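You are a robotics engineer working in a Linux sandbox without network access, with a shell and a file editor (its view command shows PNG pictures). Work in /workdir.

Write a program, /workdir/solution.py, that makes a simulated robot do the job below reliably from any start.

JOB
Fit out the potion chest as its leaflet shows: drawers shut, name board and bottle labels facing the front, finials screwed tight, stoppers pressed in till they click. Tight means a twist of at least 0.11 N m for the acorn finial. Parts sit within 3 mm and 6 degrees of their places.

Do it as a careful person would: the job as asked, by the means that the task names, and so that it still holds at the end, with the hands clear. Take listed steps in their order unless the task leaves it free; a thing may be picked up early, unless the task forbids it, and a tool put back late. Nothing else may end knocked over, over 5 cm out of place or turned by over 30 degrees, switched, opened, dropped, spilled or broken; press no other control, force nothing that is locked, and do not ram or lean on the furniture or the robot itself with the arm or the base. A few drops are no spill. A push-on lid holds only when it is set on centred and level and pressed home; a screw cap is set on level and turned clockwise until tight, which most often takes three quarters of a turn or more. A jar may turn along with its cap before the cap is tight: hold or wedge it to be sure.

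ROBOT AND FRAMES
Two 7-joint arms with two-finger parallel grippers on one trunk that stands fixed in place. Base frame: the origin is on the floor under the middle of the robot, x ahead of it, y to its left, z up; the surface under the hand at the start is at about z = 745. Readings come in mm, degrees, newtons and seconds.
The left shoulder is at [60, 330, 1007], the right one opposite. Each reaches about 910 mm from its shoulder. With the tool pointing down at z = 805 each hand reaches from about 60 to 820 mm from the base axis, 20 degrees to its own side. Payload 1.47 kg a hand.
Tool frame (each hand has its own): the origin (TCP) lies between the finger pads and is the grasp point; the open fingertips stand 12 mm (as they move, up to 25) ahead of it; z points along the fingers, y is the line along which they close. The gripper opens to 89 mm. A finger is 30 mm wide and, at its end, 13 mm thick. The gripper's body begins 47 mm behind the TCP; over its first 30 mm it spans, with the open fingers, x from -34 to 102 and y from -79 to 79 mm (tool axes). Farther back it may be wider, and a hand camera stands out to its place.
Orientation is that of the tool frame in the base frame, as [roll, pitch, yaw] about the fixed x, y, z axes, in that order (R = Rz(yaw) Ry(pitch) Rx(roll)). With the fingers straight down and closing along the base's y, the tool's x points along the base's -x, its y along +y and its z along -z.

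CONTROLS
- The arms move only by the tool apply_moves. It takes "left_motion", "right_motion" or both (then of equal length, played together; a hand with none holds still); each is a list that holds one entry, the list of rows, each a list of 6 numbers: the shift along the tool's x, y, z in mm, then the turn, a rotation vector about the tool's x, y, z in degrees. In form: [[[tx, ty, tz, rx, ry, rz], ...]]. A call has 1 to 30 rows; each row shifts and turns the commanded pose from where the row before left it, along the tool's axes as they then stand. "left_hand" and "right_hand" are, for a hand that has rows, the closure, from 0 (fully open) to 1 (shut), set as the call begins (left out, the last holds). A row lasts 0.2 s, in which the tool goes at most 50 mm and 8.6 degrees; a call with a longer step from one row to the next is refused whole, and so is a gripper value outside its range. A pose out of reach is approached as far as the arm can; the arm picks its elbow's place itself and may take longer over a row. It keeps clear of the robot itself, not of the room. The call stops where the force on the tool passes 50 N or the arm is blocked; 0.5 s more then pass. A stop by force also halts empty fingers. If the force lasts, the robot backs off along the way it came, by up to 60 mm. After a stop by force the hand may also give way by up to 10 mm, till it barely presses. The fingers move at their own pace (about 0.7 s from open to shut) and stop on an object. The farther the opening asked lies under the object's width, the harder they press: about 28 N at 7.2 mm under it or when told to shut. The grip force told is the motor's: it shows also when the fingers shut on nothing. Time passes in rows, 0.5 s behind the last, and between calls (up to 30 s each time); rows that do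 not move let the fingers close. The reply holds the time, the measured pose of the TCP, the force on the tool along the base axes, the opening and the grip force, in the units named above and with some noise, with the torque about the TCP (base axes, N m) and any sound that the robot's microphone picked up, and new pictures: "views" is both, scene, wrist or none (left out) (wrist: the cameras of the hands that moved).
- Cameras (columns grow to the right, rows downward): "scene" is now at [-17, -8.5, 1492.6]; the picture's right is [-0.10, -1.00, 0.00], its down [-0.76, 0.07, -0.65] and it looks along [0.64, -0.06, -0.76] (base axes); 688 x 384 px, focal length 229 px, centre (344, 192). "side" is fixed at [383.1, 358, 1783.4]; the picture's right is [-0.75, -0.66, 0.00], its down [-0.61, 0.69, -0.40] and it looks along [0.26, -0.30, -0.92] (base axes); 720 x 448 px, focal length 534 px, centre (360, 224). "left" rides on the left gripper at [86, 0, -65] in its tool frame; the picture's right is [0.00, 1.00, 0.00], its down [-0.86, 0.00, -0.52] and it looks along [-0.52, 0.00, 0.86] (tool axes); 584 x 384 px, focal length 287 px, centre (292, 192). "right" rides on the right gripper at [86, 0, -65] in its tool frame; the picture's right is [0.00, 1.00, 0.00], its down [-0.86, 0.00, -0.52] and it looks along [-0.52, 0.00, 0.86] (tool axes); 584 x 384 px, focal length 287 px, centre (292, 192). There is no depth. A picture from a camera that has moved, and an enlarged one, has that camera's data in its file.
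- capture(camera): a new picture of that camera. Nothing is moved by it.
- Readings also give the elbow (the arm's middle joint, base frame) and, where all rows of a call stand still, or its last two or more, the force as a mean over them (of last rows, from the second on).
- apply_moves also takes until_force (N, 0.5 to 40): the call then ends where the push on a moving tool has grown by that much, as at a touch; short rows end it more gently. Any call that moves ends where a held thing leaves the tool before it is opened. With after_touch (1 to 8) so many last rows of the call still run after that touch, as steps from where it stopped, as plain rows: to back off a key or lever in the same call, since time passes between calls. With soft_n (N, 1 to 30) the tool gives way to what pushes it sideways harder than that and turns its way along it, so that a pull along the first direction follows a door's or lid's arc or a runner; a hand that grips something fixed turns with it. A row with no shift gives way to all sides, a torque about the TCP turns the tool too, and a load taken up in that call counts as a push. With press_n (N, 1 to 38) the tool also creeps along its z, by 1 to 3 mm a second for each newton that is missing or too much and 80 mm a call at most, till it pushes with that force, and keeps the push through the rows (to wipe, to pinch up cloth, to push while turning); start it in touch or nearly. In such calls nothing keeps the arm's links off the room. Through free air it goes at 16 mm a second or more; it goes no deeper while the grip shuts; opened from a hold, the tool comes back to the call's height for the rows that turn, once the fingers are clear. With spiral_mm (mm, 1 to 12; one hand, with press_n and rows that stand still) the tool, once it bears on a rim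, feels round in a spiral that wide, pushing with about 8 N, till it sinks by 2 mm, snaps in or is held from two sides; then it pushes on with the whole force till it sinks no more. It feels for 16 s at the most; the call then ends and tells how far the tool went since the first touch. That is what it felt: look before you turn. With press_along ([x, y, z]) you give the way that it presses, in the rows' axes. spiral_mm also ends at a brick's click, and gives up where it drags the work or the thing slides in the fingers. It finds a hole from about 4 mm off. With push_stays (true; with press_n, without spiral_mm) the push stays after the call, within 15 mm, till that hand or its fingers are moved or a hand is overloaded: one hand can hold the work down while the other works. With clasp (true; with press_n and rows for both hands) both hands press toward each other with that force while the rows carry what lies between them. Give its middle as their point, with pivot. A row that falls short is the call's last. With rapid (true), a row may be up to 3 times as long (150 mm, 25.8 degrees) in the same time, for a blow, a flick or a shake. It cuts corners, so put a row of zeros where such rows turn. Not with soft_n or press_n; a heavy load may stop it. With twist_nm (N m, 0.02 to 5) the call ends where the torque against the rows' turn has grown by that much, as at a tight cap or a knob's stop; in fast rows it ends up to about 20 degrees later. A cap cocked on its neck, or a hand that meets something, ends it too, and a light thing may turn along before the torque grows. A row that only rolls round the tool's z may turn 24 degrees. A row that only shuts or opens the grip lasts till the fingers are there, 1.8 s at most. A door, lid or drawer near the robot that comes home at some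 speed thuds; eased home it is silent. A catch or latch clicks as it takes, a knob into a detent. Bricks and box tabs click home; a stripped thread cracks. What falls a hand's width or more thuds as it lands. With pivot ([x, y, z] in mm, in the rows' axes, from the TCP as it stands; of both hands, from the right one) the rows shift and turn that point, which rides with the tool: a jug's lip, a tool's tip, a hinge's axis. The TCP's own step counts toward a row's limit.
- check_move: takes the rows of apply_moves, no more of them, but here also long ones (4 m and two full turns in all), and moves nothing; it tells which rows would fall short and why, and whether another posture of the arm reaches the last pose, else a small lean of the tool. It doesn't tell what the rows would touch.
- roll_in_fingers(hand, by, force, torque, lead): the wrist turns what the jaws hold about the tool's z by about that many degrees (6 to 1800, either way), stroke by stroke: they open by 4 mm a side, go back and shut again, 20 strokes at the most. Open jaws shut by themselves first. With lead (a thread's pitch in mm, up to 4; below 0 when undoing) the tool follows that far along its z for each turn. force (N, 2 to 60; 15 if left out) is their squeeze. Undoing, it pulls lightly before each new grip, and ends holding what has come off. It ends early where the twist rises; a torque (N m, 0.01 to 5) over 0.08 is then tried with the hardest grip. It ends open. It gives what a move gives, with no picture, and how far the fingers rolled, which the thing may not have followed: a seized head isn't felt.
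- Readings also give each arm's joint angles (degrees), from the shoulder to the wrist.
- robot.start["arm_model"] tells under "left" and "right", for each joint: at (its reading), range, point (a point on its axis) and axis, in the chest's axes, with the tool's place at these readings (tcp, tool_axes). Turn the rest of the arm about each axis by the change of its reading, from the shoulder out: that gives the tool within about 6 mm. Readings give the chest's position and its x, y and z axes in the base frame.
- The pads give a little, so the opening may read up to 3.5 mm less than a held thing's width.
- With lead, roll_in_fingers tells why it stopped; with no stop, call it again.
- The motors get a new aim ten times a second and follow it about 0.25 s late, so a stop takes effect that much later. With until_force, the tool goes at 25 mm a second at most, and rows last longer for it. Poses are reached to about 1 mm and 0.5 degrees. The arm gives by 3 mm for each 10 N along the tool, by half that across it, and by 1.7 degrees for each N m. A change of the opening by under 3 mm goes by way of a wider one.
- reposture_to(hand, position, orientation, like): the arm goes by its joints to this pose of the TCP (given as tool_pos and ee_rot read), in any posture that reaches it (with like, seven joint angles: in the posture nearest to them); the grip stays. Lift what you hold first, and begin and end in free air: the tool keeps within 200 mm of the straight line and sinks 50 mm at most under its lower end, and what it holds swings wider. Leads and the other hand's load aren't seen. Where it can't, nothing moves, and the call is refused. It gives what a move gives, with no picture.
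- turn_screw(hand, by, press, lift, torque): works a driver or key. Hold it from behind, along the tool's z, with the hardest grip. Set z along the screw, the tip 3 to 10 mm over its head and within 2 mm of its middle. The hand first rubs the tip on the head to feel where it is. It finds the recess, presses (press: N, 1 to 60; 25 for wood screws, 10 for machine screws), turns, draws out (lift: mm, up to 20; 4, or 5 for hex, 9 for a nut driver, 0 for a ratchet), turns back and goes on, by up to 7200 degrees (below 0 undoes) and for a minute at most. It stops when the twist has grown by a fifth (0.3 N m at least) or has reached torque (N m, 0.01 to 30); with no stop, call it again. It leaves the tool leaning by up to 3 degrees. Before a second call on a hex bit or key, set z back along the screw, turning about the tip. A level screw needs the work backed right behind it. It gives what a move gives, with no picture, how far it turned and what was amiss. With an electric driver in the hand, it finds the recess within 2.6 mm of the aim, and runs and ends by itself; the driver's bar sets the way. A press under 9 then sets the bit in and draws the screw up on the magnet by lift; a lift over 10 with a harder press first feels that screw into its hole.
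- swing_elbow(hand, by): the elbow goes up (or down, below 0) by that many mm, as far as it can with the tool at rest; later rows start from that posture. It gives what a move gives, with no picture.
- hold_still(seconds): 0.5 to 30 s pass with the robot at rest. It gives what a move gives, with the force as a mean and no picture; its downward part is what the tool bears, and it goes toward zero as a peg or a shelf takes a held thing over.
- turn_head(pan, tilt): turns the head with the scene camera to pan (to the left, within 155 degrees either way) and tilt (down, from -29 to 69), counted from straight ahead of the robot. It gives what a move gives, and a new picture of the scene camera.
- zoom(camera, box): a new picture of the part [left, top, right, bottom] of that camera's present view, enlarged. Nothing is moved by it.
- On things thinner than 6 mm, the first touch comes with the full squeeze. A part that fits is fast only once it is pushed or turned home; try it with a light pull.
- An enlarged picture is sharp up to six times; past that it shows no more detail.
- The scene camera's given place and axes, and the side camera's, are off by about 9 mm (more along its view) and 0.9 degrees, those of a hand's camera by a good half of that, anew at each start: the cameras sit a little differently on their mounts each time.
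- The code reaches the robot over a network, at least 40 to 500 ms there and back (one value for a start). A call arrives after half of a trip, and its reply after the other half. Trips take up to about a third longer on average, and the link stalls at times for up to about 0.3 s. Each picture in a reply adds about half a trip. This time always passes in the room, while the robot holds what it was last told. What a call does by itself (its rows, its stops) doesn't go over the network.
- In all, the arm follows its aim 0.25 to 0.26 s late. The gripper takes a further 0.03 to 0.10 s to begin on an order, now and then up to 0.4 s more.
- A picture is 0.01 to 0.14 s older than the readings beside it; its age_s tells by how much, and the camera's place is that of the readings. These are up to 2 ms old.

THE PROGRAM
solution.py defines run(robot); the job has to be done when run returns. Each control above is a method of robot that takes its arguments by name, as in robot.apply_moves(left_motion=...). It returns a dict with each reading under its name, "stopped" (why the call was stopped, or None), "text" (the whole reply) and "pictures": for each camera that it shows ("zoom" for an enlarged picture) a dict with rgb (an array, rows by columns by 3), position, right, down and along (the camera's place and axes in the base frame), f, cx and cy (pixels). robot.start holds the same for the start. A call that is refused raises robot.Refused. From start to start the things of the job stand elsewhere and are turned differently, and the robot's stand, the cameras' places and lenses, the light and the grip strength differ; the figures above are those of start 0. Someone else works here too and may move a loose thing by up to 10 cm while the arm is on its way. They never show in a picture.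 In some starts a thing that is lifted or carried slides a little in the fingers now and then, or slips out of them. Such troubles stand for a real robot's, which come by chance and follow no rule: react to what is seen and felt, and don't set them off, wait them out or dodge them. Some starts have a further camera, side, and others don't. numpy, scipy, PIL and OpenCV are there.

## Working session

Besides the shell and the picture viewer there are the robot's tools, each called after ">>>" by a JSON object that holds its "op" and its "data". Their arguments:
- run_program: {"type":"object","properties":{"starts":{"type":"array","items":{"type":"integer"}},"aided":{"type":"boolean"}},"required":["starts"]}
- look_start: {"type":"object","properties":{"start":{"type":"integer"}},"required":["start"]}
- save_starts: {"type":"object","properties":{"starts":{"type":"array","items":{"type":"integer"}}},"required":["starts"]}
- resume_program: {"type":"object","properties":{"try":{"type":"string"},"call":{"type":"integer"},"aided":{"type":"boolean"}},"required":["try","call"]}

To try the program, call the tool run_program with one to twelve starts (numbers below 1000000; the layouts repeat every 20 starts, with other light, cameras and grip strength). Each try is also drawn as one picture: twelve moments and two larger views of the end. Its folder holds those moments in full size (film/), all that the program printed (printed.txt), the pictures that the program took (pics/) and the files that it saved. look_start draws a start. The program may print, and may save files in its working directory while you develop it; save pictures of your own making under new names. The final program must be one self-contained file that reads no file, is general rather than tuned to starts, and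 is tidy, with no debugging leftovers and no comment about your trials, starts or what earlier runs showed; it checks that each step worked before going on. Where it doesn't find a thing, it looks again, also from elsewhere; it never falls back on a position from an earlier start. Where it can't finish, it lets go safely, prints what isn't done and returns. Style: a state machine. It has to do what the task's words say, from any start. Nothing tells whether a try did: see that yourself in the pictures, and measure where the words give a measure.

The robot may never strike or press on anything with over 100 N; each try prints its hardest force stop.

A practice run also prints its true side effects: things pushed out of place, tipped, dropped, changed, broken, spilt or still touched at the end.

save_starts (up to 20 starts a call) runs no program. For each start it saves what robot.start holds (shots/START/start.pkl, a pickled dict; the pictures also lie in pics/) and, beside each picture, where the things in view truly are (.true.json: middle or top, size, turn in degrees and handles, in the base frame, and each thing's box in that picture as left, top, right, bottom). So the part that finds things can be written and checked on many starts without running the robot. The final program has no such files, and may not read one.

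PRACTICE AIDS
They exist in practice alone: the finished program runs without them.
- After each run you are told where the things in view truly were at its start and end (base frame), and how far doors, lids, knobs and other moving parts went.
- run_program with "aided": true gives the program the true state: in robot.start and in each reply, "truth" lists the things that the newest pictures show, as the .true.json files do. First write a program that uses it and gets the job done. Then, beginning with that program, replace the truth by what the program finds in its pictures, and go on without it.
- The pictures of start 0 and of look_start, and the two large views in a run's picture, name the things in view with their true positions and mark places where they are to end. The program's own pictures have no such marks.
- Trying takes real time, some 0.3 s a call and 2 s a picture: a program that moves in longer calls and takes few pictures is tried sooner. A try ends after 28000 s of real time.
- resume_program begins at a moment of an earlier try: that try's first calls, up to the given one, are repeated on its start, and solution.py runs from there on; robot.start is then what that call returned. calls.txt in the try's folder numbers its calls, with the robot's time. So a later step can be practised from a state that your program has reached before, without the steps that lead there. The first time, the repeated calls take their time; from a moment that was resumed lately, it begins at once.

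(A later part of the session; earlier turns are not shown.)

```bash
cd /workdir; cat src/g_scene.py src/h_paths.py
```

```text
# --------------------------------------------------------------------- scene

TABLE_GUESS = 745.0
# Scores of a fit: enough for a thing that is expected there, for one just lifted, for one that is sought,
# for one in its seat, and to seek no further.
PRESENT, LIFTED, LIKELY, FITTED, SURE = 0.4, 0.5, 0.7, 0.9, 1.1


def gap(frame, boxes, points, most=40.0):
    """The least distance from boxes, given in a frame, to any of the points."""
    local = frame[:3, :3].T @ (points - frame[:3, 3]).T
    low, high = boxes[:, ::2, None], boxes[:, 1::2, None]
    near = local[:, ((local > low.min(0) - most) & (local < high.max(0) + most)).all(0)]
    return np.sqrt((np.maximum(np.maximum(low - near, near - high), 0) ** 2).sum(1).min(initial=most ** 2))


def lowest(frame, boxes):
    """The height of the lowest corner of boxes that are given in a frame."""
    heights = boxes.reshape(-1, 3, 2) * frame[2, :3, None]
    return frame[2, 3] + heights.min(2).sum(1).min()


def bounds(shape):
    return np.c_[shape.low, shape.high].reshape(1, 6)


class Scene:
    """What is known about the project board and the things on it."""

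    def __init__(self):
        self.board = Body(board_shape(), pose((0, 0, TABLE_GUESS + BOARD_THICKNESS)))
        self.rack, self.stand, self.leaflet = fixture_shapes()
        self.chest, self.parts = chest_part(), kit_parts()

    @property
    def level(self):
        return self.board.where[2, 3]

    @property
    def disturbed(self):
        """Whether the work has begun, so that things may have fallen over or rolled away."""
        return any(part.tries for part in self.parts)

    def things(self, *but):
        """The loose things whose places are known."""
        return [part for part in [self.chest] + self.parts if part.seen and part not in but]

    def missing(self):
        return [part for part in [self.chest] + self.parts if not part.seen]

    def fittings(self):
        """The parts that the chest bears."""
        return [part for part in self.parts if part.in_chest is not None]

    def around(self, part):
        """The bodies that may hide a part."""
        riders = self.fittings() if not self.chest.seen else []
        return self.things(part, *riders) + [Body(shape, self.board.where) for shape in (self.rack, self.stand)]

    def obstacles(self, *but):
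        """Points on all that is in the way; a chest that has left its place may be anywhere near it."""
        clouds = [apply(self.board.where, shape.cloud) for shape in (self.rack, self.stand, self.leaflet)]
        clouds.append(apply(self.board.where, self.board.shape.edges[:, 0]))
        if not self.chest.seen and self.chest.where is not None:
            roof = list(product(range(-210, 211, 15), range(-150, 151, 15), [STUD_TOP + 25]))
            clouds.append(apply(self.chest.where, roof))
        return np.vstack(clouds + [apply(part.where, part.shape.cloud) for part in self.things(*but)])

    def on_board(self, point, margin=0.0):
        return (np.abs(apply(inverse(self.board.where), point)[:2]) < BOARD_HALF + margin).all()

    def in_bounds(self, point):
        """Whether a part may be at a point: on the board, or on the table beside it but not under the leaflet."""
        u, v, _ = apply(inverse(self.board.where), point)
        return (self.on_board(point, 160 if self.disturbed else 20) and v > -BOARD_HALF[1] - 50
                and not (u < self.leaflet.high[0] and v > self.leaflet.low[1]))

    def ground(self, point):
        return self.level - BOARD_THICKNESS * (not self.on_board(point, 10))

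    def resting(self, part, where):
        """The nearest pose in which the part stands or lies on the board, the table or the stoppers' rack."""
        middle = apply(where, part.shape.middle)
        ground = self.ground(middle)
        off_rack = gap(self.board.where, bounds(self.rack), np.r_[middle[:2], self.level + 1][None])
        if tilt_of(where) > 45:
            ground += self.rack.high[2] * (off_rack < 1)
            back = lying(where[:3, 3], np.degrees(np.arctan2(-where[0, 2], where[1, 2])))
            where = spun(back, part.period * round(yaw_of(inverse(back) @ where) / part.period))
        else:
            ground += RACK_FLOOR * (part.kind is Kind.STOPPER and off_rack < 8)
            where = upright(where[:3, 3], yaw_of(where))
        return raised(where, ground - apply(where, part.shape.corners)[:, 2].min())

    def place(self, part, where):
        """Notes where a thing is; what the chest bears goes along with the chest."""
        part.where, part.seen = where, True
        if part.in_chest is not None:
            part.in_chest = inverse(self.chest.where) @ where
        if part is self.chest:
            for fitting in self.fittings():
                fitting.where = where @ fitting.in_chest

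    def set_level(self, level):
        rise = level - self.level
        for body in [self.board] + self.things():
            body.where = raised(body.where, rise)

    def find_board(self, views):
        """Fits the project board, with its front towards the robot, to the views."""
        shape, best = self.board.shape, (0.3, 0, None)
        for view in views:
            for _, point in patches(shape, view, self.level, ()):
                guess = pose(point)
                for reach in (200, 100, 50):
                    poses = [upright(guess[:3, 3], yaw) for yaw in range(-150, -29, 4)]
                    result = judge(shape, poses, views, (), reach)
                    guess = result[2]
                best = best_of([best, result])
        if best[2] is None:
            return False
        board = Body(shape, raised(best[2], self.level - best[2][2, 3]))
        for reach in (40, 15):
            share = refine([board], views, reach=reach)[0]
        self.board = board if share > 0.1 else self.board
        return share > 0.1

    def fit(self, part, where, views, reach, slack=RESTING, axes=np.eye(4), turns=True):
        """Fits a part to the views from a rough pose; gives how well it then agrees with them, and its pose."""
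        body, others = Body(part.shape, where), self.around(part)
        views = [view for view in views if view.takes_in(part.shape, where)]
        if not views:
            return 0.0, where
        refine([body], views, others, slack, axes, reach, passes=3)
        angles = range(0, 360, part.period) if turns else [0]
        agreement, _, where = judge(part.shape, [spun(body.where, angle) for angle in angles], views, others, 0)
        # On a round bottle only the label tells the turn, and the label's printed border may pass for its edge.
        angles = (0, -10, 10) if part.period < 30 and tilt_of(where) < 45 else [0]
        bodies = [Body(part.shape, spun(where, angle)) for angle in angles]
        share, body = best_of((refine([body], views, others, slack, axes, 2.5, passes=3)[0], body) for body in bodies)
        return agreement + share, body.where

    def fit_either(self, part, view, firm, loose, axes, turns=False, margin=0.1):
        """Fits a part from two starts, each a pose, a reach and a slack; the loose one has to win by a margin."""
        def fit(where, reach, slack):
            return self.fit(part, where, [view], reach, slack, axes, turns)

        def apart(first, second):
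            return np.abs(apply(first, part.shape.corners) - apply(second, part.shape.corners)).max()

        held, moved = fit(*firm), fit(*loose)
        if apart(moved[1], loose[0]) > 5 and not part.round:
            moved = best_of([moved, fit(moved[1], *loose[1:])])
        return moved if apart(moved[1], held[1]) > 2.5 and moved[0] > held[0] + margin else held

    def find(self, part, views):
        """Seeks a part in the views, standing or fallen over; gives the best score and its pose."""
        if part is self.chest:
            fitted = [(colour, apply(rider.in_chest, points)) for rider in self.fittings()
                      for colour, points in rider.shape.pieces if colour != "gold"]
            part = replace(part, shape=Shape(part.shape.pieces + fitted, part.shape.spacing))
        yaws = [0] if part.round else range(0, 360 if part.kind is Kind.NAME_BOARD else part.period, 12)
        best = self.seek(part, views, upright, yaws)
        if best[0] < SURE + 0.25 and self.disturbed and part.waist:
            fallen = self.seek(part, views, lying, range(0, 360, 15))
            best = fallen if fallen[0] > best[0] + 0.1 else best
        return best

    def seek(self, part, views, attitude, yaws):
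        """Seeks a part in one attitude, anywhere on or beside the board."""
        others, shape = self.around(part), part.shape
        height = apply(self.resting(part, attitude(self.board.middle)), shape.middle)[2]
        leads = [(abs(np.log(size / 1.2)) - np.log(view.scale(point)), point, view) for view in views
                 for size, point in patches(shape, view, height, others) if self.in_bounds(point)]
        best, tried = (0.0, None), []
        for _, point, view in sorted(leads, key=lambda lead: lead[0]):
            if best[0] > SURE or len(tried) == 8:
                break
            if sum(length(point - earlier) < 0.7 * shape.radius for earlier in tried) > 1:
                continue
            tried.append(point)
            for reach in (0.8, 0.2):
                poses = [self.resting(part, attitude(point, yaw) @ pose(-shape.middle)) for yaw in yaws]
                agreement, _, where = judge(shape, poses, [view], others, reach * shape.radius)
                point = apply(where, shape.middle)
            if agreement > 0.15 and self.vacant(part, where):
                best = best_of([best, self.fit(part, where, views, 2 + shape.radius / 8)])
        return best

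    def vacant(self, part, where):
        """Whether a part may be at a pose: within bounds, not inside another thing, and in a holder only upright."""
        middle = apply(where, part.shape.middle)
        holders = np.vstack([bounds(self.rack), bounds(self.stand)])
        return (self.in_bounds(middle) and all(length(middle - other.middle) > 15 for other in self.things(part))
                and (tilt_of(where) < 45 or gap(self.board.where, holders, middle[None]) > 6))

    def in_sight(self, part, view):
        """How well a part's colours agree with a view where it is believed to be, and the share of it in sight."""
        return judge(part.shape, [part.where], [view], self.around(part), 6)[:2]

    def bare(self, point, view):
        """Whether a view shows no edges of anything unknown on the board round a point."""
        pixels = view.project(point + np.array(list(product(range(-36, 37, 3), range(-36, 37, 3), [0]))))
        in_sight = view.shows(pixels) & np.isinf(view.hidden_behind(view.rays(pixels), self.around(None)))
        columns, rows = np.clip(pixels, 0, view.size - 1).astype(int).T
        shades = np.where(in_sight[:, None], np.log(view.image[rows, columns] + 5), np.nan).reshape(25, 25, 3)
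        return sum((np.abs(np.diff(shades, axis=axis)).max(2) > 0.25).sum() for axis in (0, 1)) < 25

    def update(self, part, views, turns=True, least=LIKELY):
        """Corrects the pose of a thing that lies on the board, or seeks it anew; gives whether it is in the views."""
        part.seen |= part is self.chest and part.where is not None      # it has most likely stayed where it was
        best = self.fit(part, self.resting(part, part.where), views, 5, turns=turns) if part.seen else (0.0, None)
        if best[0] < SURE:
            part.seen = False
            best = best_of([best, self.find(part, views)])
        if best[0] > least:
            self.place(part, self.resting(part, best[1]))
        return part.seen

    def calibrate(self, eye, views):
        """Finds how a camera sits on its hand from views of the things from all sides."""
        for reach in (18, 6, 2):
            things = [part for part in self.things() if part.kind is not Kind.STOPPER]
            refine(things, views, reach=reach, eye=eye, passes=5 if reach > 10 else 3)
            if reach == 6:
                for board_reach in (20, 6):
                    refine([self.board], views, self.things(), reach=board_reach)
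                for part in [self.chest] + self.parts:
                    if not part.seen or max(self.in_sight(part, view)[1] for view in views) > 0.8:
                        self.update(part, views)


# --------------------------------------------------------------------- paths

CLUTTER_HEIGHT = 70     # how high unknown things on the table are taken to be


def clearance(scene, tool, opening, points, load=None, hold=None):
    """The room that the gripper, and what it holds, has to the points and to the board."""
    pieces = [(tool, gripper_boxes(opening))] + ([(tool @ hold, bounds(load.shape))] if load else [])
    return min(min(gap(frame, boxes, points), lowest(frame, boxes) - scene.ground(frame[:3, 3]))
               for frame, boxes in pieces)


def arm_room(scene, hand, joints, points):
    """The room that the wrist and the forearm have to the points, and to what else may lie on the table."""
    middles = hand.forearm(joints)
    near = points[points[:, 2] > middles[:, 2].min() - ARM_RADIUS - 40]
    return cdist(middles, near).min(initial=middles[:, 2].min() - scene.level - CLUTTER_HEIGHT) - ARM_RADIUS


def lifted(hand, tool, height):
    """The pose raised to a height, and drawn in to the shoulder or turned as far as the arm needs, with its posture."""
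    tool = raised(tool, max(height - tool[2, 3], 0))
    inwards = unit((hand.shoulder - tool[:3, 3]) * (1, 1, 0))
    for distance, turn in product(range(0, 120, 15), (0, 8, -8, 16, -16)):
        drawn = nudged(tool, distance * inwards, turn * UP)
        joints = hand.posture(drawn)
        if joints is not None:
            return drawn, joints
    return None


def travel(scene, hand, goal):
    """Takes the hand to a pose in free air, by the lowest way on which it clears everything."""
    final = hand.posture(goal)
    if final is None:
        raise Trouble(f"the {hand.side} hand cannot reach its place")
    points = scene.obstacles(hand.load)

    def room(joints):
        """The room that the arm has in a posture, and the tool's place seen from above."""
        tool = hand.chain(joints)[0]
        return min(clearance(scene, tool, hand.opening, points, hand.load, hand.hold),
                   arm_room(scene, hand, joints, points)), tool[:2, 3]

    def clear(first, last, margin):
        """Whether a leg keeps the margin, or above a tight end as much room as that end has."""
        count = int(np.abs((last - first) * (6, 6, 4, 4, 3, 3, 1)).max() / 8) + 2
        return all(there >= min(margin, *(least - 3 + 0.1 * length(place - end) for least, end in ends))
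                   for there, place in map(room, np.linspace(first, last, count)[1:-1]))

    def stairs(tool, height):
        heights = np.linspace(tool[2, 3], height, max(int((height - tool[2, 3] + 95) / 100), 0) + 1)
        return [lifted(hand, tool, step) for step in heights[1:]]

    ends = [room(hand.joints), room(final)]
    for margin, height in product((15, 5), np.arange(min(hand.tool[2, 3], goal[2, 3]), scene.level + 420, 20)):
        stops = stairs(hand.tool, height) + stairs(goal, height)[::-1] + [(goal, final)]
        if any(stop is None for stop in stops):
            continue
        postures = [hand.joints] + [joints for _, joints in stops]
        if all(clear(first, last, margin) for first, last in zip(postures, postures[1:])):
            for tool, joints in stops:
                if abs(joints[0] - hand.joints[0]) > 55:
                    halfway = (joints + hand.joints) / 2
                    hand.reposture(hand.chain(halfway)[0], halfway)
                hand.reposture(tool, joints)
            return
    raise Trouble(f"there is no clear way for the {hand.side} hand")


def swaying(sway):
    """Poses of the name board that sink past the posts' tops while each of its ends sways to a beat of its own."""
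    beats = np.arange(1, 61)
    width = sway * np.interp(beats, (0, 35, 54, 60), (0.2, 1, 1, 0))
    along, left, right = 0.6 * width * np.sin(0.45 * beats), width * np.sin(0.7 * beats), width * np.sin(0.95 * beats)
    return [upright((x, (first + last) / 2, 1.5 - 0.15 * beat), np.degrees((last - first) / (2 * POST_X)))
            for beat, x, first, last in zip(beats, along, left, right)]


def parking(hand):
    """Where an idle hand waits, beside its own shoulder."""
    return pointing_down(hand.shoulder + (270, -160 * hand.sign, 90), 100 * hand.sign)


def vantage(scene, hand, point, wrist, lean, distance):
    """A pose, clear of everything, from which the hand's camera looks at a point; wrist is its last joint's angle."""
    points = scene.obstacles(hand.load)
    turn = pointing_down((0, 0, 0), hand.bearing(point) - hand.sign * wrist, lean)
    for farther in range(0, 200, 25):
        tool = pose(point - apply(turn @ hand.camera, (0, 0, distance + farther))) @ turn
        if hand.posture(tool) is not None and clearance(scene, tool, hand.opening, points) > 35:
            return tool
    return None
```

```bash
cd /workdir; cat src/i_plans.py; cat src/a_head.py
```

```text
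# --------------------------------------------------------------------- plans

HOVER = 78.0
DRAG_COST = 2.0
SPARE_OPENING = 8.0
MOST_TRIES = 12


@dataclass
class Plan:
    """Which hand takes a thing and by which grasp, and where it brings it."""
    hand: Hand
    grasp: Grasp
    start: np.ndarray
    seat: np.ndarray = None         # in the chest's axes
    spot: np.ndarray = None         # instead of the seat, a pose on the board


def effort(scene, hand, stops, opening, points):
    """What it costs a hand to go straight from each tool pose to the next; infinite where it cannot."""
    wrists, room = [], np.inf
    for tool in stops[::-1]:
        room = min(room, clearance(scene, tool, opening, points))
        joints = hand.posture(tool) if room >= 1 else None
        if joints is None:
            return np.inf
        wrists.append(joints[6])
        room = min(room, arm_room(scene, hand, joints, points))
    passed = [tool for first, last in zip(stops, stops[1:]) for tool in between(first, last, 15, 5)[:-1]]
    room = min([room] + [clearance(scene, tool, opening, points) for tool in passed])
    if room < 1 or np.ptp(wrists) > 60:
        return np.inf
    wrist, stretch = np.abs(wrists).max(), hand.stretch(stops[0])
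    return max(12 - room, 0) / 8 + (wrist / 200) ** 4 + max(wrist - 158, 0) / 20 + max(stretch - 560, 0) / 150


def taking(scene, hand, grasp, where, points):
    """The effort of taking a thing from a pose, or of setting it down there."""
    tool = where @ grasp.tool
    return effort(scene, hand, [raised(tool, HOVER), tool], grasp.width + SPARE_OPENING, points)


def seating(scene, hand, grasp, part, seat, points):
    """The effort of bringing a part to its seat."""
    stops = [stop @ grasp.tool for stop in part.stops(scene.chest.where @ seat)]
    return effort(scene, hand, stops, grasp.width + SPARE_OPENING, points)


def easiest(poses, cost):
    """The lowest cost among the poses, and its pose."""
    return min(((cost(where), where) for where in poses), key=lambda entry: entry[0])


def ways_to_take(scene, hands, part, points):
    """Each way to take a thing, the easiest first: its cost, the hand, the grasp and the thing's pose."""
    starts = part.spins(part.where)
    if part.host and part.in_chest is not None:
        starts = [upright(part.where[:3, 3], yaw_of(scene.chest.where @ seat)) for seat in part.seats]
    for grasps in (part.rightings(), part.scoops()) if part.fallen else (part.grasps, part.spares):
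        ways = [(rank / max(20, 2 * len(grasps)) + taking(scene, hand, grasp, start, points), hand, grasp, start)
                for hand, (rank, grasp), start in product(hands, enumerate(grasps), starts)]
        ways = sorted((way for way in ways if way[0] < np.inf), key=lambda way: way[0])
        if ways:
            break
    return ways


def free_spots(scene, near, room, *but):
    """Points on the board with this much room all round, the nearest first."""
    points = scene.obstacles(*but)[::3, :2]
    grid = apply(scene.board.where, [(u, v, 0) for u, v in product(range(-260, 261, 20), range(-120, 121, 20))])
    return [spot for spot in sorted(grid, key=lambda spot: length(spot[:2] - near[:2]))
            if np.linalg.norm(points - spot[:2], axis=1).min() > room]


def plan_relay(scene, part, starters, finishers, rest, near):
    """A plan to put a part, as it rests at a pose, on a free spot near a point, where a finisher can take it."""
    points, middle = scene.obstacles(part), apply(rest, part.shape.middle)
    rest = pose(-np.r_[middle[:2], scene.ground(middle)]) @ rest
    radius = np.linalg.norm(apply(rest, part.shape.corners)[:, :2], axis=1).max()

    def can(hand, grasp, where):
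        return hand.at_ease(raised(where @ grasp.tool, HOVER)) and taking(scene, hand, grasp, where, points) < 2.5

    places = chain(*(free_spots(scene, near, radius + room, part)[:120:2] for room in (30, 10)))
    for point, yaw in product(places, range(0, 360, 30)):
        spot = upright(point, yaw) @ rest
        if any(can(hand, grasp, spin) for hand, grasp in finishers for spin in part.spins(spot)):
            for _, hand, grasp, where in starters[:12]:
                if can(hand, grasp, spot):
                    return Plan(hand, grasp, where, spot=spot)
    return None


def plan_part(scene, hands, part):
    """The easiest way to bring a part to its seat, or else to a spot from which it can be brought there."""
    points = scene.obstacles(part)
    holder = next((hand for hand in hands if hand.load is part), None)
    starters = [(0.0, holder, holder.grasp, part.where)] if holder else ways_to_take(scene, hands, part, points)

    @lru_cache(maxsize=None)
    def seat_by(hand, grasp):
        unusual = all(length(difference(grasp.tool, usual.tool)[1]) > 25 for usual in part.grasps)
        shaky = grasp.rough or part.kind is Kind.FINIAL and grasp in part.spares
        if shaky or unusual and part.kind is not Kind.STOPPER:
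            return np.inf, None
        return easiest(part.seats, lambda seat: seating(scene, hand, grasp, part, seat, points))

    def stands(grasp):
        """Whether the gripper stays clear of the board as it stands the part up."""
        return not grasp.rough and lowest(grasp.tool, gripper_boxes(grasp.width)) > 1

    direct = [(first + second, Plan(hand, grasp, where, seat=seat)) for first, hand, grasp, where in starters
              for second, seat in [seat_by(hand, grasp)] if second < np.inf]
    if direct or not starters:
        return min(direct, key=lambda entry: entry[0], default=(0, None))[1]

    standers = [starter for starter in starters if stands(starter[2])]
    finishers = [(hand, grasp) for grasp in part.grasps for hand in hands if seat_by(hand, grasp)[0] < np.inf][:4]
    standing = upright(scene.board.where[:3, 3])
    plan = standers and plan_relay(scene, part, standers, finishers, standing, scene.chest.middle)
    if plan or not part.fallen:
        return plan or None
    finishers = [(hand, grasp) for grasp in part.rightings() for hand in hands
                 if stands(grasp) or seat_by(hand, grasp)[0] < np.inf][:4]
    return plan_relay(scene, part, starters, finishers, scene.resting(part, part.where), part.middle)


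def plan_aside(scene, hands, part):
    """A loose thing that can be moved out of a part's way, best one that frees it, and the plan for that."""
    near = [other for other in scene.things(part, scene.chest, *scene.fittings())
            if other.kind is not Kind.NAME_BOARD and length(other.middle - part.middle) < 130]
    away = part.middle + 220 * unit(scene.board.middle - part.middle)
    for other in sorted(near, key=lambda other: (not ways_to_take(scene, hands, part, scene.obstacles(part, other)),
                                                 length(other.middle - part.middle))):
        starters = ways_to_take(scene, hands, other, scene.obstacles(other))
        plan = plan_relay(scene, other, starters, [starter[1:3] for starter in starters[:2]],
                          scene.resting(other, other.where), away)
        if plan:
            return other, plan
    return part, None


def plan_push(scene, hands, part):
    """The easiest way to push a drawer home by its knob, with the shut fingers."""
    seat, points = scene.chest.where @ part.seat, scene.obstacles(part)
    knob = (0, -DRAWER_HALF[1] - KNOB_LENGTH - 15, KNOB_HEIGHT)
    pushes = pinches(knob, 0, 7, [-90]) + pinches(knob, 0, 7, [90], [-15])
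    start = part.out(seat, part.short + 12)
    ways = [(rank + effort(scene, hand, [stop @ push.tool for stop in (raised(start, HOVER), start, seat)], 0, points),
             Plan(hand, push, start, seat=part.seat))
            for rank, hand in enumerate(hands) for push in pushes]
    cost, plan = min(ways, key=lambda way: way[0])
    if cost == np.inf:
        raise Trouble(f"there is no room to shut the {part.name}")
    return plan


def handovers(part, hands, where, ways, can):
    """The cost of a part changing hands with the chest at a pose; infinite where no hand can get to its seat."""
    seats = [where @ seat for seat in part.seats[::3]]

    def brings(hand, grasp):
        return any(all(can(hand, stop @ grasp.tool) for stop in part.stops(seat)) for seat in seats)

    if any(brings(hand, grasp) for hand, grasp in {(hand, grasp) for _, hand, grasp, _ in ways}):
        return 0.0
    if any(brings(hand, grasp) for grasp, hand in product(part.grasps, hands)):
        return 4.0 if part.kind in (Kind.NAME_BOARD, Kind.STOPPER) else 1.0
    return np.inf


def chest_cost(hands, where, takers, can):
    """The cost of fitting out the chest at a pose; once the drawers are in, it may be dragged again."""
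    costs = {part: handovers(part, hands, where, ways, can) for part, ways in takers.items()}
    drawers = [cost for part, cost in costs.items() if part.kind is Kind.DRAWER]
    others = sum(cost for part, cost in costs.items() if part.kind is not Kind.DRAWER)
    return sum(drawers) + min(others, DRAG_COST) if drawers else others


def drawer_room(scene, where, points):
    """The room before the chest at a pose for the drawers that are still to be brought in."""
    drawers = [part for part in scene.parts if part.kind is Kind.DRAWER and part.in_chest is None]
    return min((gap(part.out(where @ part.seat, part.entry + 6), bounds(part.shape), points) for part in drawers),
               default=np.inf)


def leaves_room(scene, where, takers, dearer):
    """Whether the chest, fitted out at a pose, makes the parts that lie about at most so much dearer to take."""
    fitted = [apply(part.seat, part.shape.corners) for part in scene.parts]
    points = apply(where, np.vstack([scene.chest.shape.cloud] + fitted))
    return all(any(taking(scene, hand, grasp, start, points) < cost + dearer for cost, hand, grasp, start in ways)
               for ways in takers.values() if ways)


def drag_path(scene, goal):
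    return [scene.chest.where] + between(scene.chest.where, goal, 6, 3)


def plan_drag(scene, hands, goal, points):
    """The hand and grasp that drag the chest farthest towards a pose, or None where its way is not clear."""
    path, outline = drag_path(scene, goal)[::-1][::3][::-1], bounds(scene.chest.shape)
    least = min(8, gap(scene.chest.where, outline, points) - 1)
    if any(gap(where, outline, points) < least for where in path):
        return None
    fitted = np.vstack([points] + [apply(part.where, part.shape.cloud) for part in scene.fittings()])
    options = []
    for cost, hand, grasp, _ in ways_to_take(scene, hands, scene.chest, fitted):
        reached, wrist = 0, None
        for where in path:
            joints = hand.posture(where @ grasp.tool)
            smooth = joints is not None and abs(joints[6] - (wrist or joints[6])) <= 40
            if not smooth or taking(scene, hand, grasp, where, points) > 3:
                break
            reached, wrist = reached + 1, joints[6]
        if reached > 0.3 * len(path):
            may_tip = abs(grasp.tool[0, 1]) > 0.5       # the pads do not face the chest's front and back
            plan = Plan(hand, grasp, scene.chest.where, spot=path[reached - 1])
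            options.append((cost - reached + 100 * may_tip, plan))
    return min(options, key=lambda entry: entry[0])[1] if options else None


def plan_chest(scene, hands, must=False):
    """A plan to drag the chest to where it is easier to fit out, or None where it had better stay.

    A drag ends a few mm off its goal, so more is asked of a goal than of the place where the chest stands.
    """
    chest, riders = scene.chest, scene.fittings()
    if chest.tries >= MOST_TRIES:
        return None
    points = scene.obstacles(chest, *riders)
    loose = [part for part in scene.parts if part.seen and part not in riders]
    takers = {part: ways_to_take(scene, hands, part, scene.obstacles(chest, *riders, *loose[:index + 1]))
              for index, part in enumerate(loose)}
    staying = np.inf
    if not must and drawer_room(scene, chest.where, points) > 3 and leaves_room(scene, chest.where, takers, 1.1):
        staying = chest_cost(hands, chest.where, takers, Hand.reaches)
    if staying <= DRAG_COST:
        return None
    options = []
    for u, v, yaw in product(range(-100, 221, 20), range(-50, 111, 15), (0, 15, -15, 30, -30)):
        where = scene.board.where @ upright((u, v, 0), yaw)
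        shift, turn = difference(chest.where, where)
        if (length(shift) > 15 or length(turn) > 10) and min(gap(where, bounds(chest.shape), points),
                                                             drawer_room(scene, where, points)) > 12:
            toil = DRAG_COST + length(shift) / 300 + length(turn) / 200 + abs(yaw) / 100
            options.append((toil + chest_cost(hands, where, takers, Hand.at_ease), where))
    options = sorted((option for option in options if option[0] < staying), key=lambda option: option[0])
    plans = (plan_drag(scene, hands, where, points) for dearer in (0.05, 1.1) for _, where in options
             if leaves_room(scene, where, takers, dearer))
    return next((plan for plan in plans if plan), None)


def make_room(scene, hands, part):
    """For a part that cannot be fitted as things stand: what to move, the chest or a neighbour, and its plan."""
    free_of_chest = ways_to_take(scene, hands, part, scene.obstacles(part, scene.chest, *scene.fittings()))
    drag = free_of_chest and plan_chest(scene, hands, must=True)
    return (scene.chest, drag) if drag else plan_aside(scene, hands, part)


def plan_rest(scene, hand):
    """A plan to put what a hand holds on a free spot nearby, the same way up as it was taken."""
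    part, way = hand.load, (hand, hand.grasp)
    plan = plan_relay(scene, part, [(0.0, *way, part.where)], [way], scene.resting(part, hand.origin), part.middle)
    if not plan:
        raise Trouble(f"there is no room to set the {part.name} down")
    return plan
"""Fits out the potion chest as its leaflet shows.

The order is the leaflet's: drawers, name board, finials, bottles, stoppers.
Things are found by fitting models of them to the hand cameras' pictures, and
a state machine (class Job) takes each part from where it lies to its place.

Lengths are in mm, angles in degrees, forces in N.  A pose is a 4 x 4 matrix.
The chest's axes are x to the right, y to the back and z up, seen from its
front; every part has the same axes when it sits in its place.
"""
from dataclasses import dataclass, field, replace
from enum import Enum, auto
from functools import cached_property, lru_cache
from itertools import chain, product

import cv2
import numpy as np
from scipy.spatial import ConvexHull
from scipy.spatial.distance import cdist
from scipy.spatial.transform import Rotation


# ------------------------------------------------------------------ geometry

UP = np.array([0.0, 0.0, 1.0])


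def pose(place=(0, 0, 0), turn=(0, 0, 0)):
    """The pose with this origin and this rotation vector."""
    matrix = np.eye(4)
    matrix[:3, :3] = cv2.Rodrigues(np.radians(np.array(turn, float)))[0]
    matrix[:3, 3] = place
    return matrix


def upright(place, yaw=0.0):
    return pose(place, (0, 0, yaw))


def lying(place, yaw=0.0):
    """The pose of a thing that has fallen on its back."""
    return upright(place, yaw) @ pose(turn=(-90, 0, 0))


def spun(matrix, angle):
    """The pose turned about its own z."""
    return matrix @ upright((0, 0, 0), angle)


def framed(place, axes):
    """The pose with this origin and these x, y and z axes."""
    matrix = pose(place)
    matrix[:3, :3] = Rotation.from_matrix(np.transpose(axes)).as_matrix()
    return matrix


def inverse(matrix):
    return np.linalg.inv(matrix)


def apply(matrix, points):
    return np.asarray(points, float) @ matrix[:3, :3].T + matrix[:3, 3]


def rotation_of(matrix):
    return np.degrees(cv2.Rodrigues(np.array(matrix[:3, :3]))[0].ravel())


def yaw_of(matrix):
    return np.degrees(np.arctan2(matrix[1, 0], matrix[0, 0]))


def tilt_of(matrix):
    """The angle between a pose's z and its parent's."""
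    return np.degrees(np.arccos(np.clip(matrix[2, 2], -1, 1)))


def wrap(angle):
    return (angle + 180) % 360 - 180


def best_of(entries):
    """The entry whose first item, its score, is the highest."""
    return max(entries, key=lambda entry: entry[0])


def length(vector):
    return float(np.linalg.norm(vector))


def unit(vectors):
    return vectors / np.maximum(np.linalg.norm(vectors, axis=-1, keepdims=True), 1e-9)


def nudged(matrix, shift, turn=(0, 0, 0)):
    """The pose shifted, and turned about its own origin, in its parent's axes."""
    result = pose(turn=turn) @ matrix
    result[:3, 3] = matrix[:3, 3] + shift
    return result


def raised(matrix, height):
    return nudged(matrix, height * UP)


def difference(first, last):
    """The shift and the turn, in the parent's axes, that take one pose to another."""
    return last[:3, 3] - first[:3, 3], rotation_of(last @ inverse(first))


def between(first, last, step, turn):
    """Poses from after the first to the last, at most a step and a turn apart."""
    shift, angle = difference(first, last)
    count = max(1, int(np.ceil(max(length(shift) / step, length(angle) / turn))))
    return [nudged(first, shift * i / count, angle * i / count) for i in range(1, count + 1)]


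def box(x0, x1, y0, y1, z0, z1):
    return np.array(list(product((x0, x1), (y0, y1), (z0, z1))), float)


def oval(half_x, half_y, corners=32):
    angles = np.arange(corners) * 2 * np.pi / corners
    return np.c_[half_x * np.cos(angles), half_y * np.sin(angles)]


def rounded_square(half, radius):
    arc = radius * oval(1, 1, 12)[:4] + half - radius
    return np.vstack([arc * signs for signs in product((1, -1), repeat=2)])


def loft(outline, *levels):
    """An outline repeated at each (scale, height)."""
    return np.vstack([np.c_[outline * scale, np.full(len(outline), z)] for scale, z in levels])


def lathe(*levels):
    """A round body through each (radius, height)."""
    return loft(oval(1, 1), *levels)


class Shape:
    """A thing's model: convex pieces, each given as (colour, corner points)."""

    def __init__(self, pieces, spacing=1.5):
        self.pieces, self.colours = pieces, [COLOUR_INDEX[colour] for colour, _ in pieces]
        self.corners = np.vstack([points for _, points in pieces])
        self.low, self.high = self.corners.min(0), self.corners.max(0)
        self.middle = (self.low + self.high) / 2
        self.radius = np.linalg.norm(self.corners - self.middle, axis=1).max()
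        self.hulls = [ConvexHull(points) for _, points in pieces]
        self.planes = [np.unique(np.round(hull.equations, 5), axis=0) for hull in self.hulls]
        self.balls = [(hull.points.mean(0), np.linalg.norm(hull.points - hull.points.mean(0), axis=1).max())
                      for hull in self.hulls]
        self.spacing = spacing

    @cached_property
    def edges(self):
        """Rows of a point on an edge, the edge's direction and the normals of its two faces."""
        rows = []
        for hull in self.hulls:
            normals = hull.equations[:, :3]
            for face, neighbours in enumerate(hull.neighbors):
                for opposite, other in enumerate(neighbours):
                    if other > face and normals[face] @ normals[other] < 0.9999:
                        start, end = hull.points[np.delete(hull.simplices[face], opposite)]
                        count = round(length(end - start) / self.spacing)
                        rows += [(start + (end - start) * (i + 0.5) / count, unit(end - start),
                                  normals[face], normals[other]) for i in range(count)]
        return np.array(rows)

    @cached_property
    def cloud(self):
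        """Points all over the surface, for checking clearances."""
        points, gap = [], 2 * self.spacing
        for hull in self.hulls:
            for triangle in hull.points[hull.simplices]:
                count = int(np.linalg.norm(triangle - np.roll(triangle, 1, 0), axis=1).max() / gap) + 1
                i, j = np.triu_indices(count + 1)
                points.append(np.c_[i, j - i, count - j] / count @ triangle)
        points = np.vstack(points)
        return points[np.unique(np.floor(points / gap), axis=0, return_index=True)[1]]

    def cast(self, where, origin, rays):
        """For unit rays from an origin: the distance, colour and normal of what each hits first."""
        origin, rays = apply(inverse(where), origin), rays @ where[:3, :3]
        depth, colour, normal = np.full(len(rays), np.inf), np.full(len(rays), -1), np.zeros((len(rays), 3))
        for planes, (centre, radius), paint in zip(self.planes, self.balls, self.colours):
            towards = centre - origin
            near = np.flatnonzero(towards @ towards - (rays @ towards) ** 2 < radius ** 2)
            slope = rays[near] @ planes[:, :3].T + 1e-12
            crossing = -(planes[:, :3] @ origin + planes[:, 3]) / slope
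            entries = np.where(slope < 0, crossing, -np.inf)
            entry = entries.max(1, initial=0.0)
            hit = (entry < np.where(slope > 0, crossing, np.inf).min(1)) & (entry < depth[near])
            depth[near[hit]], colour[near[hit]] = entry[hit], paint
            normal[near[hit]] = planes[entries[hit].argmax(1), :3]
        return depth, colour, normal
```

```bash
cd /workdir; cat src/d_vision.py; cat src/c_models.py | sed -n 1,125p
```

```text
# -------------------------------------------------------------------- vision

@dataclass(eq=False)
class Eye:
    """What is learnt about a camera: how it sits off its nominal mount, its lens and its colour balance."""
    mount: np.ndarray = field(default_factory=pose)
    lens: float = 1.0
    gain: np.ndarray = None


@dataclass(eq=False)
class Body:
    """A modelled thing and where it is believed to be."""
    shape: Shape
    where: np.ndarray = None

    @property
    def middle(self):
        return apply(self.where, self.shape.middle)


def camera_of(picture):
    return framed(picture["position"], [picture[axis] for axis in ("right", "down", "along")])


class View:
    """One picture, with its camera's nominal pose and the bodies (the hand's fingers) that hide part of it."""

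    def __init__(self, picture, nominal, eye, blinds):
        self.nominal, self.eye, self.blinds = nominal, eye, blinds
        self.focal, self.centre = picture["f"], np.array([picture["cx"], picture["cy"]])
        self.size = np.array(picture["rgb"].shape[1::-1])
        smooth = cv2.GaussianBlur(np.float32(picture["rgb"]), (0, 0), 0.7)
        colours = unburnt(smooth)
        if eye.gain is None:
            eye.gain = balance(colours[::2, ::2].reshape(-1, 3))
        self.image, colours = smooth * np.float32(eye.gain), colours * eye.gain
        cells = colours * np.minimum(1, 255 / (colours.max(2, keepdims=True) + 1e-3)) // COLOUR_STEP
        self.cells = np.int32(cells) @ np.int32([COLOUR_LEVELS ** 2, COLOUR_LEVELS, 1])

    @property
    def camera(self):
        return self.nominal @ self.eye.mount

    def project(self, points):
        local = apply(inverse(self.camera), points)
        return self.centre + self.focal * self.eye.lens * local[..., :2] / np.maximum(local[..., 2:], 1)

    def rays(self, pixels):
        flat = (pixels - self.centre) / (self.focal * self.eye.lens)
        return unit(np.concatenate([flat, np.ones_like(flat[..., :1])], -1)) @ self.camera[:3, :3].T

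    def on_level(self, rays, height):
        """Where rays from the camera meet the level plane at this height."""
        origin = self.camera[:3, 3]
        return origin + rays * (height - origin[2]) / np.minimum(rays[..., 2:], -1e-3)

    def scale(self, point):
        """Pixels for each mm at a point."""
        return self.focal / max(apply(inverse(self.camera), point)[2], 30)

    def shows(self, pixels, margin=2):
        return ((pixels > margin) & (pixels < self.size - margin)).all(-1)

    def takes_in(self, shape, where):
        """Whether some of a shape at a pose is within the picture."""
        return self.shows(self.project(apply(where, shape.cloud[::5]))).mean() > 0.05

    def cells_at(self, pixels):
        spots = np.clip(pixels, 0, self.size - 1).astype(int)
        return self.cells[spots[..., 1], spots[..., 0]]

    def hidden_behind(self, rays, others):
        """How far each ray gets before it meets a finger or one of the other bodies."""
        depth, origin = np.full(len(rays), np.inf), self.camera[:3, 3]
        for body in self.blinds + list(others):
            towards = body.middle - origin
            if (towards @ towards - (rays @ towards) ** 2 < body.shape.radius ** 2).any():
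                depth = np.minimum(depth, body.shape.cast(body.where, origin, rays)[0])
        return depth


LABEL = COLOUR_INDEX["cream"]
GROUND = [COLOUR_INDEX[name] for name in ("board", "grey")]
KNOB_STRESS = 8     # a drawer's knob is small, but it alone tells its front from its back


def compare(shape, poses, view, others=(), reach=0.0):
    """Slides the shape's image at each pose over the picture, by up to reach.

    Gives for each pose: how well its colours agree (-1 to 1), the share of it
    that is in sight, and the level shift (x, y, z) at which they agree best.
    """
    middle = np.mean([apply(where, shape.middle) for where in poses], axis=0)
    cell = shape.radius / 20
    inner, slide = 27, int(reach / cell)
    origin, count = view.camera[:3, 3], np.arange(-inner - slide, inner + slide + 1)
    right = unit(np.cross(view.camera[:3, 1], middle - origin))
    screen = middle + cell * np.stack(np.meshgrid(count, count), -1) @ [right, np.cross(unit(middle - origin), right)]
    grid, rays = view.project(screen), unit(screen - origin)
    blocked = view.hidden_behind(rays.reshape(-1, 3), others).reshape(len(count), -1)
    in_sight = np.float32(view.shows(grid, 0) & (blocked > length(middle - origin)))
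    chances = colour_table()[view.cells_at(grid)]
    own = sorted(set(shape.colours))
    against = 0.3 + 0.7 * chances[..., sorted(set(own + GROUND))].sum(-1)
    stress = {colour: KNOB_STRESS if colour == COLOUR_INDEX["gold"] != shape.colours[0] else 1 for colour in own}
    evidence = {colour: stress[colour] * (2 * chances[..., colour] - against) * in_sight for colour in own}
    spill = -chances[..., shape.colours[0]] * in_sight
    core = rays[slide:len(count) - slide, slide:len(count) - slide].reshape(-1, 3)
    results = []
    for where in poses:
        drawn = shape.cast(where, origin, core)[1].reshape(2 * inner + 1, -1)
        mask = np.float32(drawn >= 0)
        layers = [(evidence[colour], np.float32(drawn == colour)) for colour in own]
        layers.append((spill, cv2.dilate(mask, np.ones((7, 7))) - mask))
        total = sum(cv2.matchTemplate(layer, stencil, cv2.TM_CCORR) for layer, stencil in layers)
        row, column = np.unravel_index(total.argmax(), total.shape)
        seen = (in_sight[row:row + len(mask), column:column + len(mask)] * mask).sum()
        shift = view.on_level(rays[row + inner, column + inner], middle[2]) - middle if slide else np.zeros(3)
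        results.append((total[row, column] / max(seen, 0.3 * mask.sum(), 1), seen / max(mask.sum(), 1), *shift))
    return results


def match_edges(body, view, others, reach):
    """Seeks each of the body's visible edge points in the picture, up to reach pixels across the edge.

    Gives the points (in the body's axes), the directions of search, the pixels found and their weights.
    """
    origin = view.camera[:3, 3]
    points, along, first, second = body.shape.edges.transpose(1, 0, 2)
    towards = unit(apply(inverse(body.where), origin) - points)
    facing = np.array([(first * towards).sum(1), (second * towards).sum(1)])
    sharp = (first * second).sum(1) < 0.9
    keep = (facing.prod(0) < 0) | (sharp & (facing.max(0) > 0.05))
    keep &= view.shows(view.project(apply(body.where, points)), 4)
    points, along = points[keep], along[keep]
    world = apply(body.where, points)
    pixels = view.project(world)
    tangent = unit(view.project(apply(body.where, points + 0.05 * along)) - pixels)
    across = tangent @ [[0, 1], [-1, 0]]

    # An edge shows where the model differs on its two sides and nothing stands in front.
    distance = np.linalg.norm(world - origin, axis=1)
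    sides = [body.shape.cast(body.where, origin, view.rays(pixels + side * 0.6 * across)) for side in (-1, 1)]
    (depth_a, colour_a, normal_a), (depth_b, colour_b, normal_b) = sides
    slack = 1.0 + 4 / view.scale(body.middle)
    nearest, farthest = np.minimum(depth_a, depth_b), np.maximum(depth_a, depth_b)
    keep = (farthest > distance - slack) & (nearest < distance + 4 * slack)
    keep &= (colour_a != colour_b) | ((normal_a * normal_b).sum(1) < 0.9) | (farthest > nearest + 2 * slack)
    keep &= view.hidden_behind(view.rays(pixels), others) > distance - 0.5
    points, pixels, tangent, across = points[keep], pixels[keep], tangent[keep], across[keep]
    colour_a, colour_b = colour_a[keep, None], colour_b[keep, None]
    if not len(points):
        return points, across, pixels, np.zeros(0)

    offsets = np.arange(-np.ceil(reach) - 3, np.ceil(reach) + 3.1, 0.5)
    line = pixels[:, None] + offsets[None, :, None] * across[:, None]
    profile = np.mean([cv2.remap(view.image, np.float32(line + shift * tangent[:, None] - 0.5), None, cv2.INTER_LINEAR,
                                 borderMode=cv2.BORDER_REPLICATE) for shift in (-1.2, 0, 1.2)], axis=0)
    contrast = np.linalg.norm(profile[:, 2:] - profile[:, :-2], axis=2)[:, 4:-4]
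    cells = view.cells_at(line)

    def belongs(colour, other):
        """A background may have any colour but the other side's, and so may a printed label."""
        anything = (colour < 0) | (colour == LABEL) & (other == body.shape.colours[0]) & (other != LABEL)
        chance = colour_table()[cells, np.where(anything, other, colour)]
        return np.where(anything, 1 - chance, chance)

    before, after = belongs(colour_a, colour_b), belongs(colour_b, colour_a)
    agreement = (before[:, :-12] + before[:, 3:-9]) * (after[:, 12:] + after[:, 9:-3]) / 4
    offsets, left, peak, right = offsets[6:-6], contrast[:, :-2], contrast[:, 1:-1], contrast[:, 2:]
    strength = np.sqrt(np.minimum(peak / 25, 1))
    merit = strength * (peak >= left) * (peak >= right) * (peak > 2) * (0.2 + agreement)
    best = np.arange(len(points)), (merit * np.exp(-(offsets / reach) ** 2)).argmax(1)
    found = offsets[best[1]] + 0.25 * (left - right)[best] / np.minimum((left - 2 * peak + right)[best], -1e-6)
    return points, across, pixels + np.clip(found, -reach, reach)[:, None] * across, merit[best]


RESTING = (20, 20, 0.03, 0.02, 0.02, 20)


def refine(bodies, views, others=(), slack=RESTING, axes=np.eye(4), reach=4.0, passes=4, eye=None):
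    """Moves the bodies, and with eye also that camera's calibration, till their edges lie on the pictures'.

    slack tells how far each may shift along and turn about the given axes, and reach how far
    off (mm) they may be.  Gives for each body the share of its edge points that were found in place.
    """
    frame = axes[:3, :3]
    spread = np.r_[np.tile(slack, len(bodies)), (5, 5, 5, 1, 1, 1, 0.3) if eye else np.full(7, 1e-6)]
    moved = np.zeros(len(spread))
    for share in np.linspace(1, 0, passes) ** 1.5:
        rows, gaps, weights, widths, owners = [], [], [], [], []
        for (index, body), view in product(enumerate(bodies), views):
            search = np.clip(share * reach * view.scale(body.middle), 2, 30)
            rest = [other for other in (*bodies, *others) if other is not body]
            points, across, found, weight = match_edges(body, view, rest, search)
            world = apply(body.where, points)
            local = apply(inverse(view.camera), world)
            flat = (across * local[:, :2]).sum(1) / local[:, 2]
            slope = view.focal * np.c_[across, -flat] / local[:, 2:]
            push = slope @ view.camera[:3, :3].T
            row = np.zeros((len(points), len(spread)))
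            twist = np.radians(np.cross(world - body.middle, push))
            row[:, 6 * index:6 * index + 6] = np.c_[push @ frame, twist @ frame]
            row[:, -7:] = np.c_[-slope, -np.radians(np.cross(local, slope)), view.focal * flat / 100]
            rows.append(row)
            gaps.append(((view.project(world) - found) * across).sum(1))
            weights.append(weight)
            widths.append(np.full(len(points), search / 4))
            owners.append(np.full(len(points), index))
        rows, gaps, weights, widths, owners = map(np.concatenate, (rows, gaps, weights, widths, owners))
        step = np.zeros(len(spread))
        for loosen in (4, 2, 1.5, 1, 1, 1):
            trust = 0.3 * weights / (1 + ((gaps + rows @ step) / (loosen * widths)) ** 2)
            step = -np.linalg.solve(rows.T @ (rows * trust[:, None]) + np.diag(spread ** -2.0),
                                    rows.T @ (trust * gaps) + moved / spread ** 2)
        moved += step
        for body, change in zip(bodies, step[:-7].reshape(-1, 2, 3) @ frame.T):
            middle = body.middle
            body.where = pose(middle + change[0], change[1]) @ pose(-middle) @ body.where
        if eye:
            eye.mount = eye.mount @ pose(step[-7:-4], step[-4:-1])
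            eye.lens *= 1 + step[-1] / 100
    in_place = (np.abs(gaps + rows @ step) < 0.9) & (weights > 0.05)
    return [in_place[owners == index].sum() / max((owners == index).sum(), 20) for index in range(len(bodies))]


def patches(shape, view, height, others):
    """The areas of the shape's main colour that no other body explains: each one's size and its middle on a level."""
    mask = np.uint8(colour_table()[view.cells, shape.colours[0]] > 0.5)
    mask = cv2.morphologyEx(mask, cv2.MORPH_OPEN, np.ones((2, 2)))
    alike = [body for body in others if shape.colours[0] in body.shape.colours]
    mask[rows, columns] = np.isinf(view.hidden_behind(view.rays(np.c_[columns, rows] + 0.5), alike))
    _, _, stats, middles = cv2.connectedComponentsWithStats(cv2.morphologyEx(mask, cv2.MORPH_CLOSE, np.ones((5, 5))))
    points = view.on_level(view.rays(middles[1:]), height)
    sizes = [area / (shape.radius * view.scale(point)) ** 2 for area, point in zip(stats[1:, cv2.CC_STAT_AREA], points)]
    return [(size, point) for size, point in zip(sizes, points) if 0.08 < size < 10]


def judge(shape, poses, views, others, reach):
    """The best of the poses by the views' colours: its agreement, its share in sight and the pose, shifted."""
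    middle = apply(poses[0], shape.middle)
    views = [view for view in views if view.takes_in(shape, poses[0])]
    if not views:
        return 0.0, 0.0, poses[0]
    results = np.array([compare(shape, poses, view, others, reach) for view in views])
    weights = results[..., 1].mean(1) * [view.scale(middle) for view in views] + 1e-6
    means = np.average(results, axis=0, weights=weights)
    best = means[:, 0].argmax()
    return means[best, 0], results[:, best, 1].max(), nudged(poses[best], means[best, 2:])


# ------------------------------------------------------------------- the kit

BOARD_HALF = np.array([310.0, 170.0])
BOARD_THICKNESS, RACK_FLOOR = 9.0, 2.5
BAY_FLOOR, BAY_FRONT, BAY_BACK, BAY_PITCH = 16.4, -45.0, 42.5, 66.25
CHEST_TOP, SOCKET_FLOOR, SOCKET_Y = 76.9, 64.0, -13.15
POST_X, POST_Y, POST_TOP, SLOT_FLOOR = 95.5, 39.0, 189.5, 148.4
STUD_X, STUD_TOP = 97.5, 201.0
DRAWER_HALF = np.array([27.85, 42.8])
KNOB_LENGTH, KNOB_HEIGHT = 15.3, 12.5
BOTTLE_HEIGHT, PLUG_LENGTH = 70.0, 9.3
FINGER_HALF = 15.0

# For each bottle: its outline, its label's half width and its socket's x.
BOTTLES = {
    "purple": (rounded_square(13.43, 2.6), 10.45, -75.0),
    "teal": (oval(15.46, 15.46, 48), 10.45, -25.0),
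    "orange": (oval(17.13, 17.13, 6), 7.65, 25.0),
    "red": (oval(17.9, 12.2, 48), 10.4, 75.0),
}


def chest_shape():
    ceiling = 55.2
    pieces = [("green", box(-108, 108, -47.1, 50.9, 64.1, CHEST_TOP)),
              ("wood", box(-106, 106, BAY_FRONT, 49.4, ceiling, 64.1)),
              ("green", box(-106, 106, BAY_BACK, 49.4, BAY_FLOOR, ceiling)),
              ("green", box(-106, 106, BAY_FRONT, 49.4, 9.4, BAY_FLOOR)),
              ("green", np.vstack([box(-110.3, 110.3, -48.6, 50.9, 0, 6.8), box(-108.8, 108.8, -47.2, 49.9, 0, 9.4)]))]
    for side in (-1, 1):
        pieces += [("green", points * (side, 1, 1)) for points in (
            box(28.65, 37.6, BAY_FRONT, BAY_BACK, BAY_FLOOR, ceiling),
            box(94.9, 106, BAY_FRONT, BAY_BACK, BAY_FLOOR, ceiling),
            box(85, 106, 30, 47.9, CHEST_TOP, SLOT_FLOOR), box(90, 106, 30, 47.9, SLOT_FLOOR, POST_TOP),
            box(85, 90, 30, 36, SLOT_FLOOR, POST_TOP), box(85, 90, 41.9, 47.9, SLOT_FLOOR, POST_TOP))]
        pieces.append(("gold", lathe((2.9, POST_TOP), (2.9, STUD_TOP - 1), (2, STUD_TOP)) + (side * STUD_X, POST_Y, 0)))
    for outline, _, x in BOTTLES.values():
        mouth = outline + 0.95 * unit(outline)
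        pieces.append(("wood", loft(mouth, (1, CHEST_TOP - 0.1), (1, CHEST_TOP + 0.02)) + (x, SOCKET_Y, 0)))
    return Shape(pieces, spacing=3.0)


def drawer_shape(colour):
    x, y = DRAWER_HALF
    pieces = [(colour, box(-x, x, -y, 5.6 - y, 0, 38)),
              (colour, np.vstack([box(-x, x, y - 7, y - 4, 0, 38), box(1.5 - x, x - 1.5, y - 7, y, 1.5, 36.5)])),
              (colour, box(-x, 3.8 - x, 5.6 - y, y - 7, 0, 38)), (colour, box(x - 3.8, x, 5.6 - y, y - 7, 0, 38)),
              (colour, box(3.8 - x, x - 3.8, 5.6 - y, y - 7, 0, 1)),
              ("wood", box(3.8 - x, x - 3.8, 5.6 - y, y - 7, 1, 3.5))]
    on_front = pose((0, -y, KNOB_HEIGHT), (90, 0, 0))
    pieces += [("gold", apply(on_front, lathe((3.3, 0), (3.3, 10)))),
               ("gold", apply(on_front, lathe((7.2, 10), (7.2, 14), (5.1, KNOB_LENGTH))))]
    return Shape(pieces, spacing=2.0)


def name_board_shape():
    arch = loft(oval(69.7, 17.8, 40)[:21] + (0, 40), (1, -2.4), (1, 2.4))[:, [0, 2, 1]]
    return Shape([("black", box(-89, 89, -2.4, 2.4, 0, 40)), ("black", arch),
                  ("cream", box(-70.1, 70.1, -2.5, -2.3, 6, 37.5))], spacing=2.0)


def bottle_shape(colour):
    outline, half, _ = BOTTLES[colour]
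    front = outline[outline[:, 1] < -0.5 * outline[:, 1].max()]
    front = front[np.argsort(front[:, 0])]
    across = np.linspace(-half, half, 7)
    label = np.c_[across, np.interp(across, *front.T)]
    label = np.vstack([label - (0, 0.15), label[[0, -1]] + (0, 0.3)])
    return Shape([(colour, loft(outline, (1, 0), (1, 47.1), (0.8, 50))), (colour, lathe((11.25, 50), (8.1, 57.7))),
                  (colour, lathe((8.1, 57.7), (9.8, BOTTLE_HEIGHT))), ("cream", loft(label, (1, 20.4), (1, 43.6))),
                  ("black", lathe((6.9, BOTTLE_HEIGHT - 0.1), (6.9, BOTTLE_HEIGHT + 0.02)))])


def finial_shape():
    return Shape([("gold", lathe((10.4, 0), (13, 4), (13, 13.5))),
                  ("gold", lathe((12.2, 13.5), (11.9, 21), (8.5, 28.1), (3.6, 31.7), (1.8, 33)))])


def stopper_shape():
    return Shape([("cork", lathe((9.6, PLUG_LENGTH), (10.45, 10.2), (10.4, 13), (9.9, 22.1), (8, 25.1), (3.2, 26.6))),
                  ("wood", lathe((4.6, 0), (5.85, 1.8), (5.85, PLUG_LENGTH)))])


def board_shape():
    x, y = BOARD_HALF
    return Shape([("board", box(-x, x, -y, y, -BOARD_THICKNESS, 0))], spacing=6.0)


def fixture_shapes():
    """In the project board's axes: the stoppers' rack, the name board's stand and the room that the leaflet takes."""
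    rack = Shape([("wood", box(30, 250, -152, -118, 0, 12))], spacing=2.0)
    stand = Shape([("wood", box(-210, -90, 120, 132, 0, 12)), ("wood", box(-210, -90, 138, 150, 0, 12))], spacing=2.0)
    leaflet = Shape([("grey", np.vstack([box(-480, 40, 200, 420, -9, 0), box(-480, 40, 290, 330, 0, 260)]))], 6.0)
    return rack, stand, leaflet


def fingertip_reach(opening):
    """How far the fingertips stand ahead of the TCP; the finger links swing on an arc."""
    return np.sqrt(55 ** 2 - (opening / 2 - 9) ** 2) - 30.04


def gripper_boxes(opening):
    """The gripper as boxes (x0, x1, y0, y1, z0, z1) in the tool's axes, the fingers first."""
    inner, tip = opening / 2, fingertip_reach(opening)
    one_side = [(-FINGER_HALF, FINGER_HALF, inner, inner + 13, tip - 32, tip),
                (-18, 18, inner, inner + 22, tip - 50, tip - 32),
                (-20, 20, inner, inner + 35, tip - 70, tip - 50)]
    boxes = [(x0, x1, *sorted((side * y0, side * y1)), z0, z1)
             for x0, x1, y0, y1, z0, z1 in one_side for side in (1, -1)]
    body = [(-30, 30, -52, 52, -84, -47), (-40, 40, -54, 54, -155, -84), (-50, 50, -50, 50, -310, -155)]
    knuckles, plug = (-9, 9, -89, 89, -94, -44), (-57, -30, -20, 20, -124, -81)
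    camera = [(66, 112, -21, 21, -104, -56), (34, 100, -12, 12, -135, -88)]
    return np.array(boxes + body + [knuckles, plug] + camera, float)


@lru_cache(maxsize=None)
def finger_shape(opening):
    """The fingers as the hand's own camera sees them."""
    grown = gripper_boxes(opening)[:6] + (-1, 1, -0.3, 0.3, -1, 1)
    return Shape([("black", box(*limits)) for limits in grown])
```

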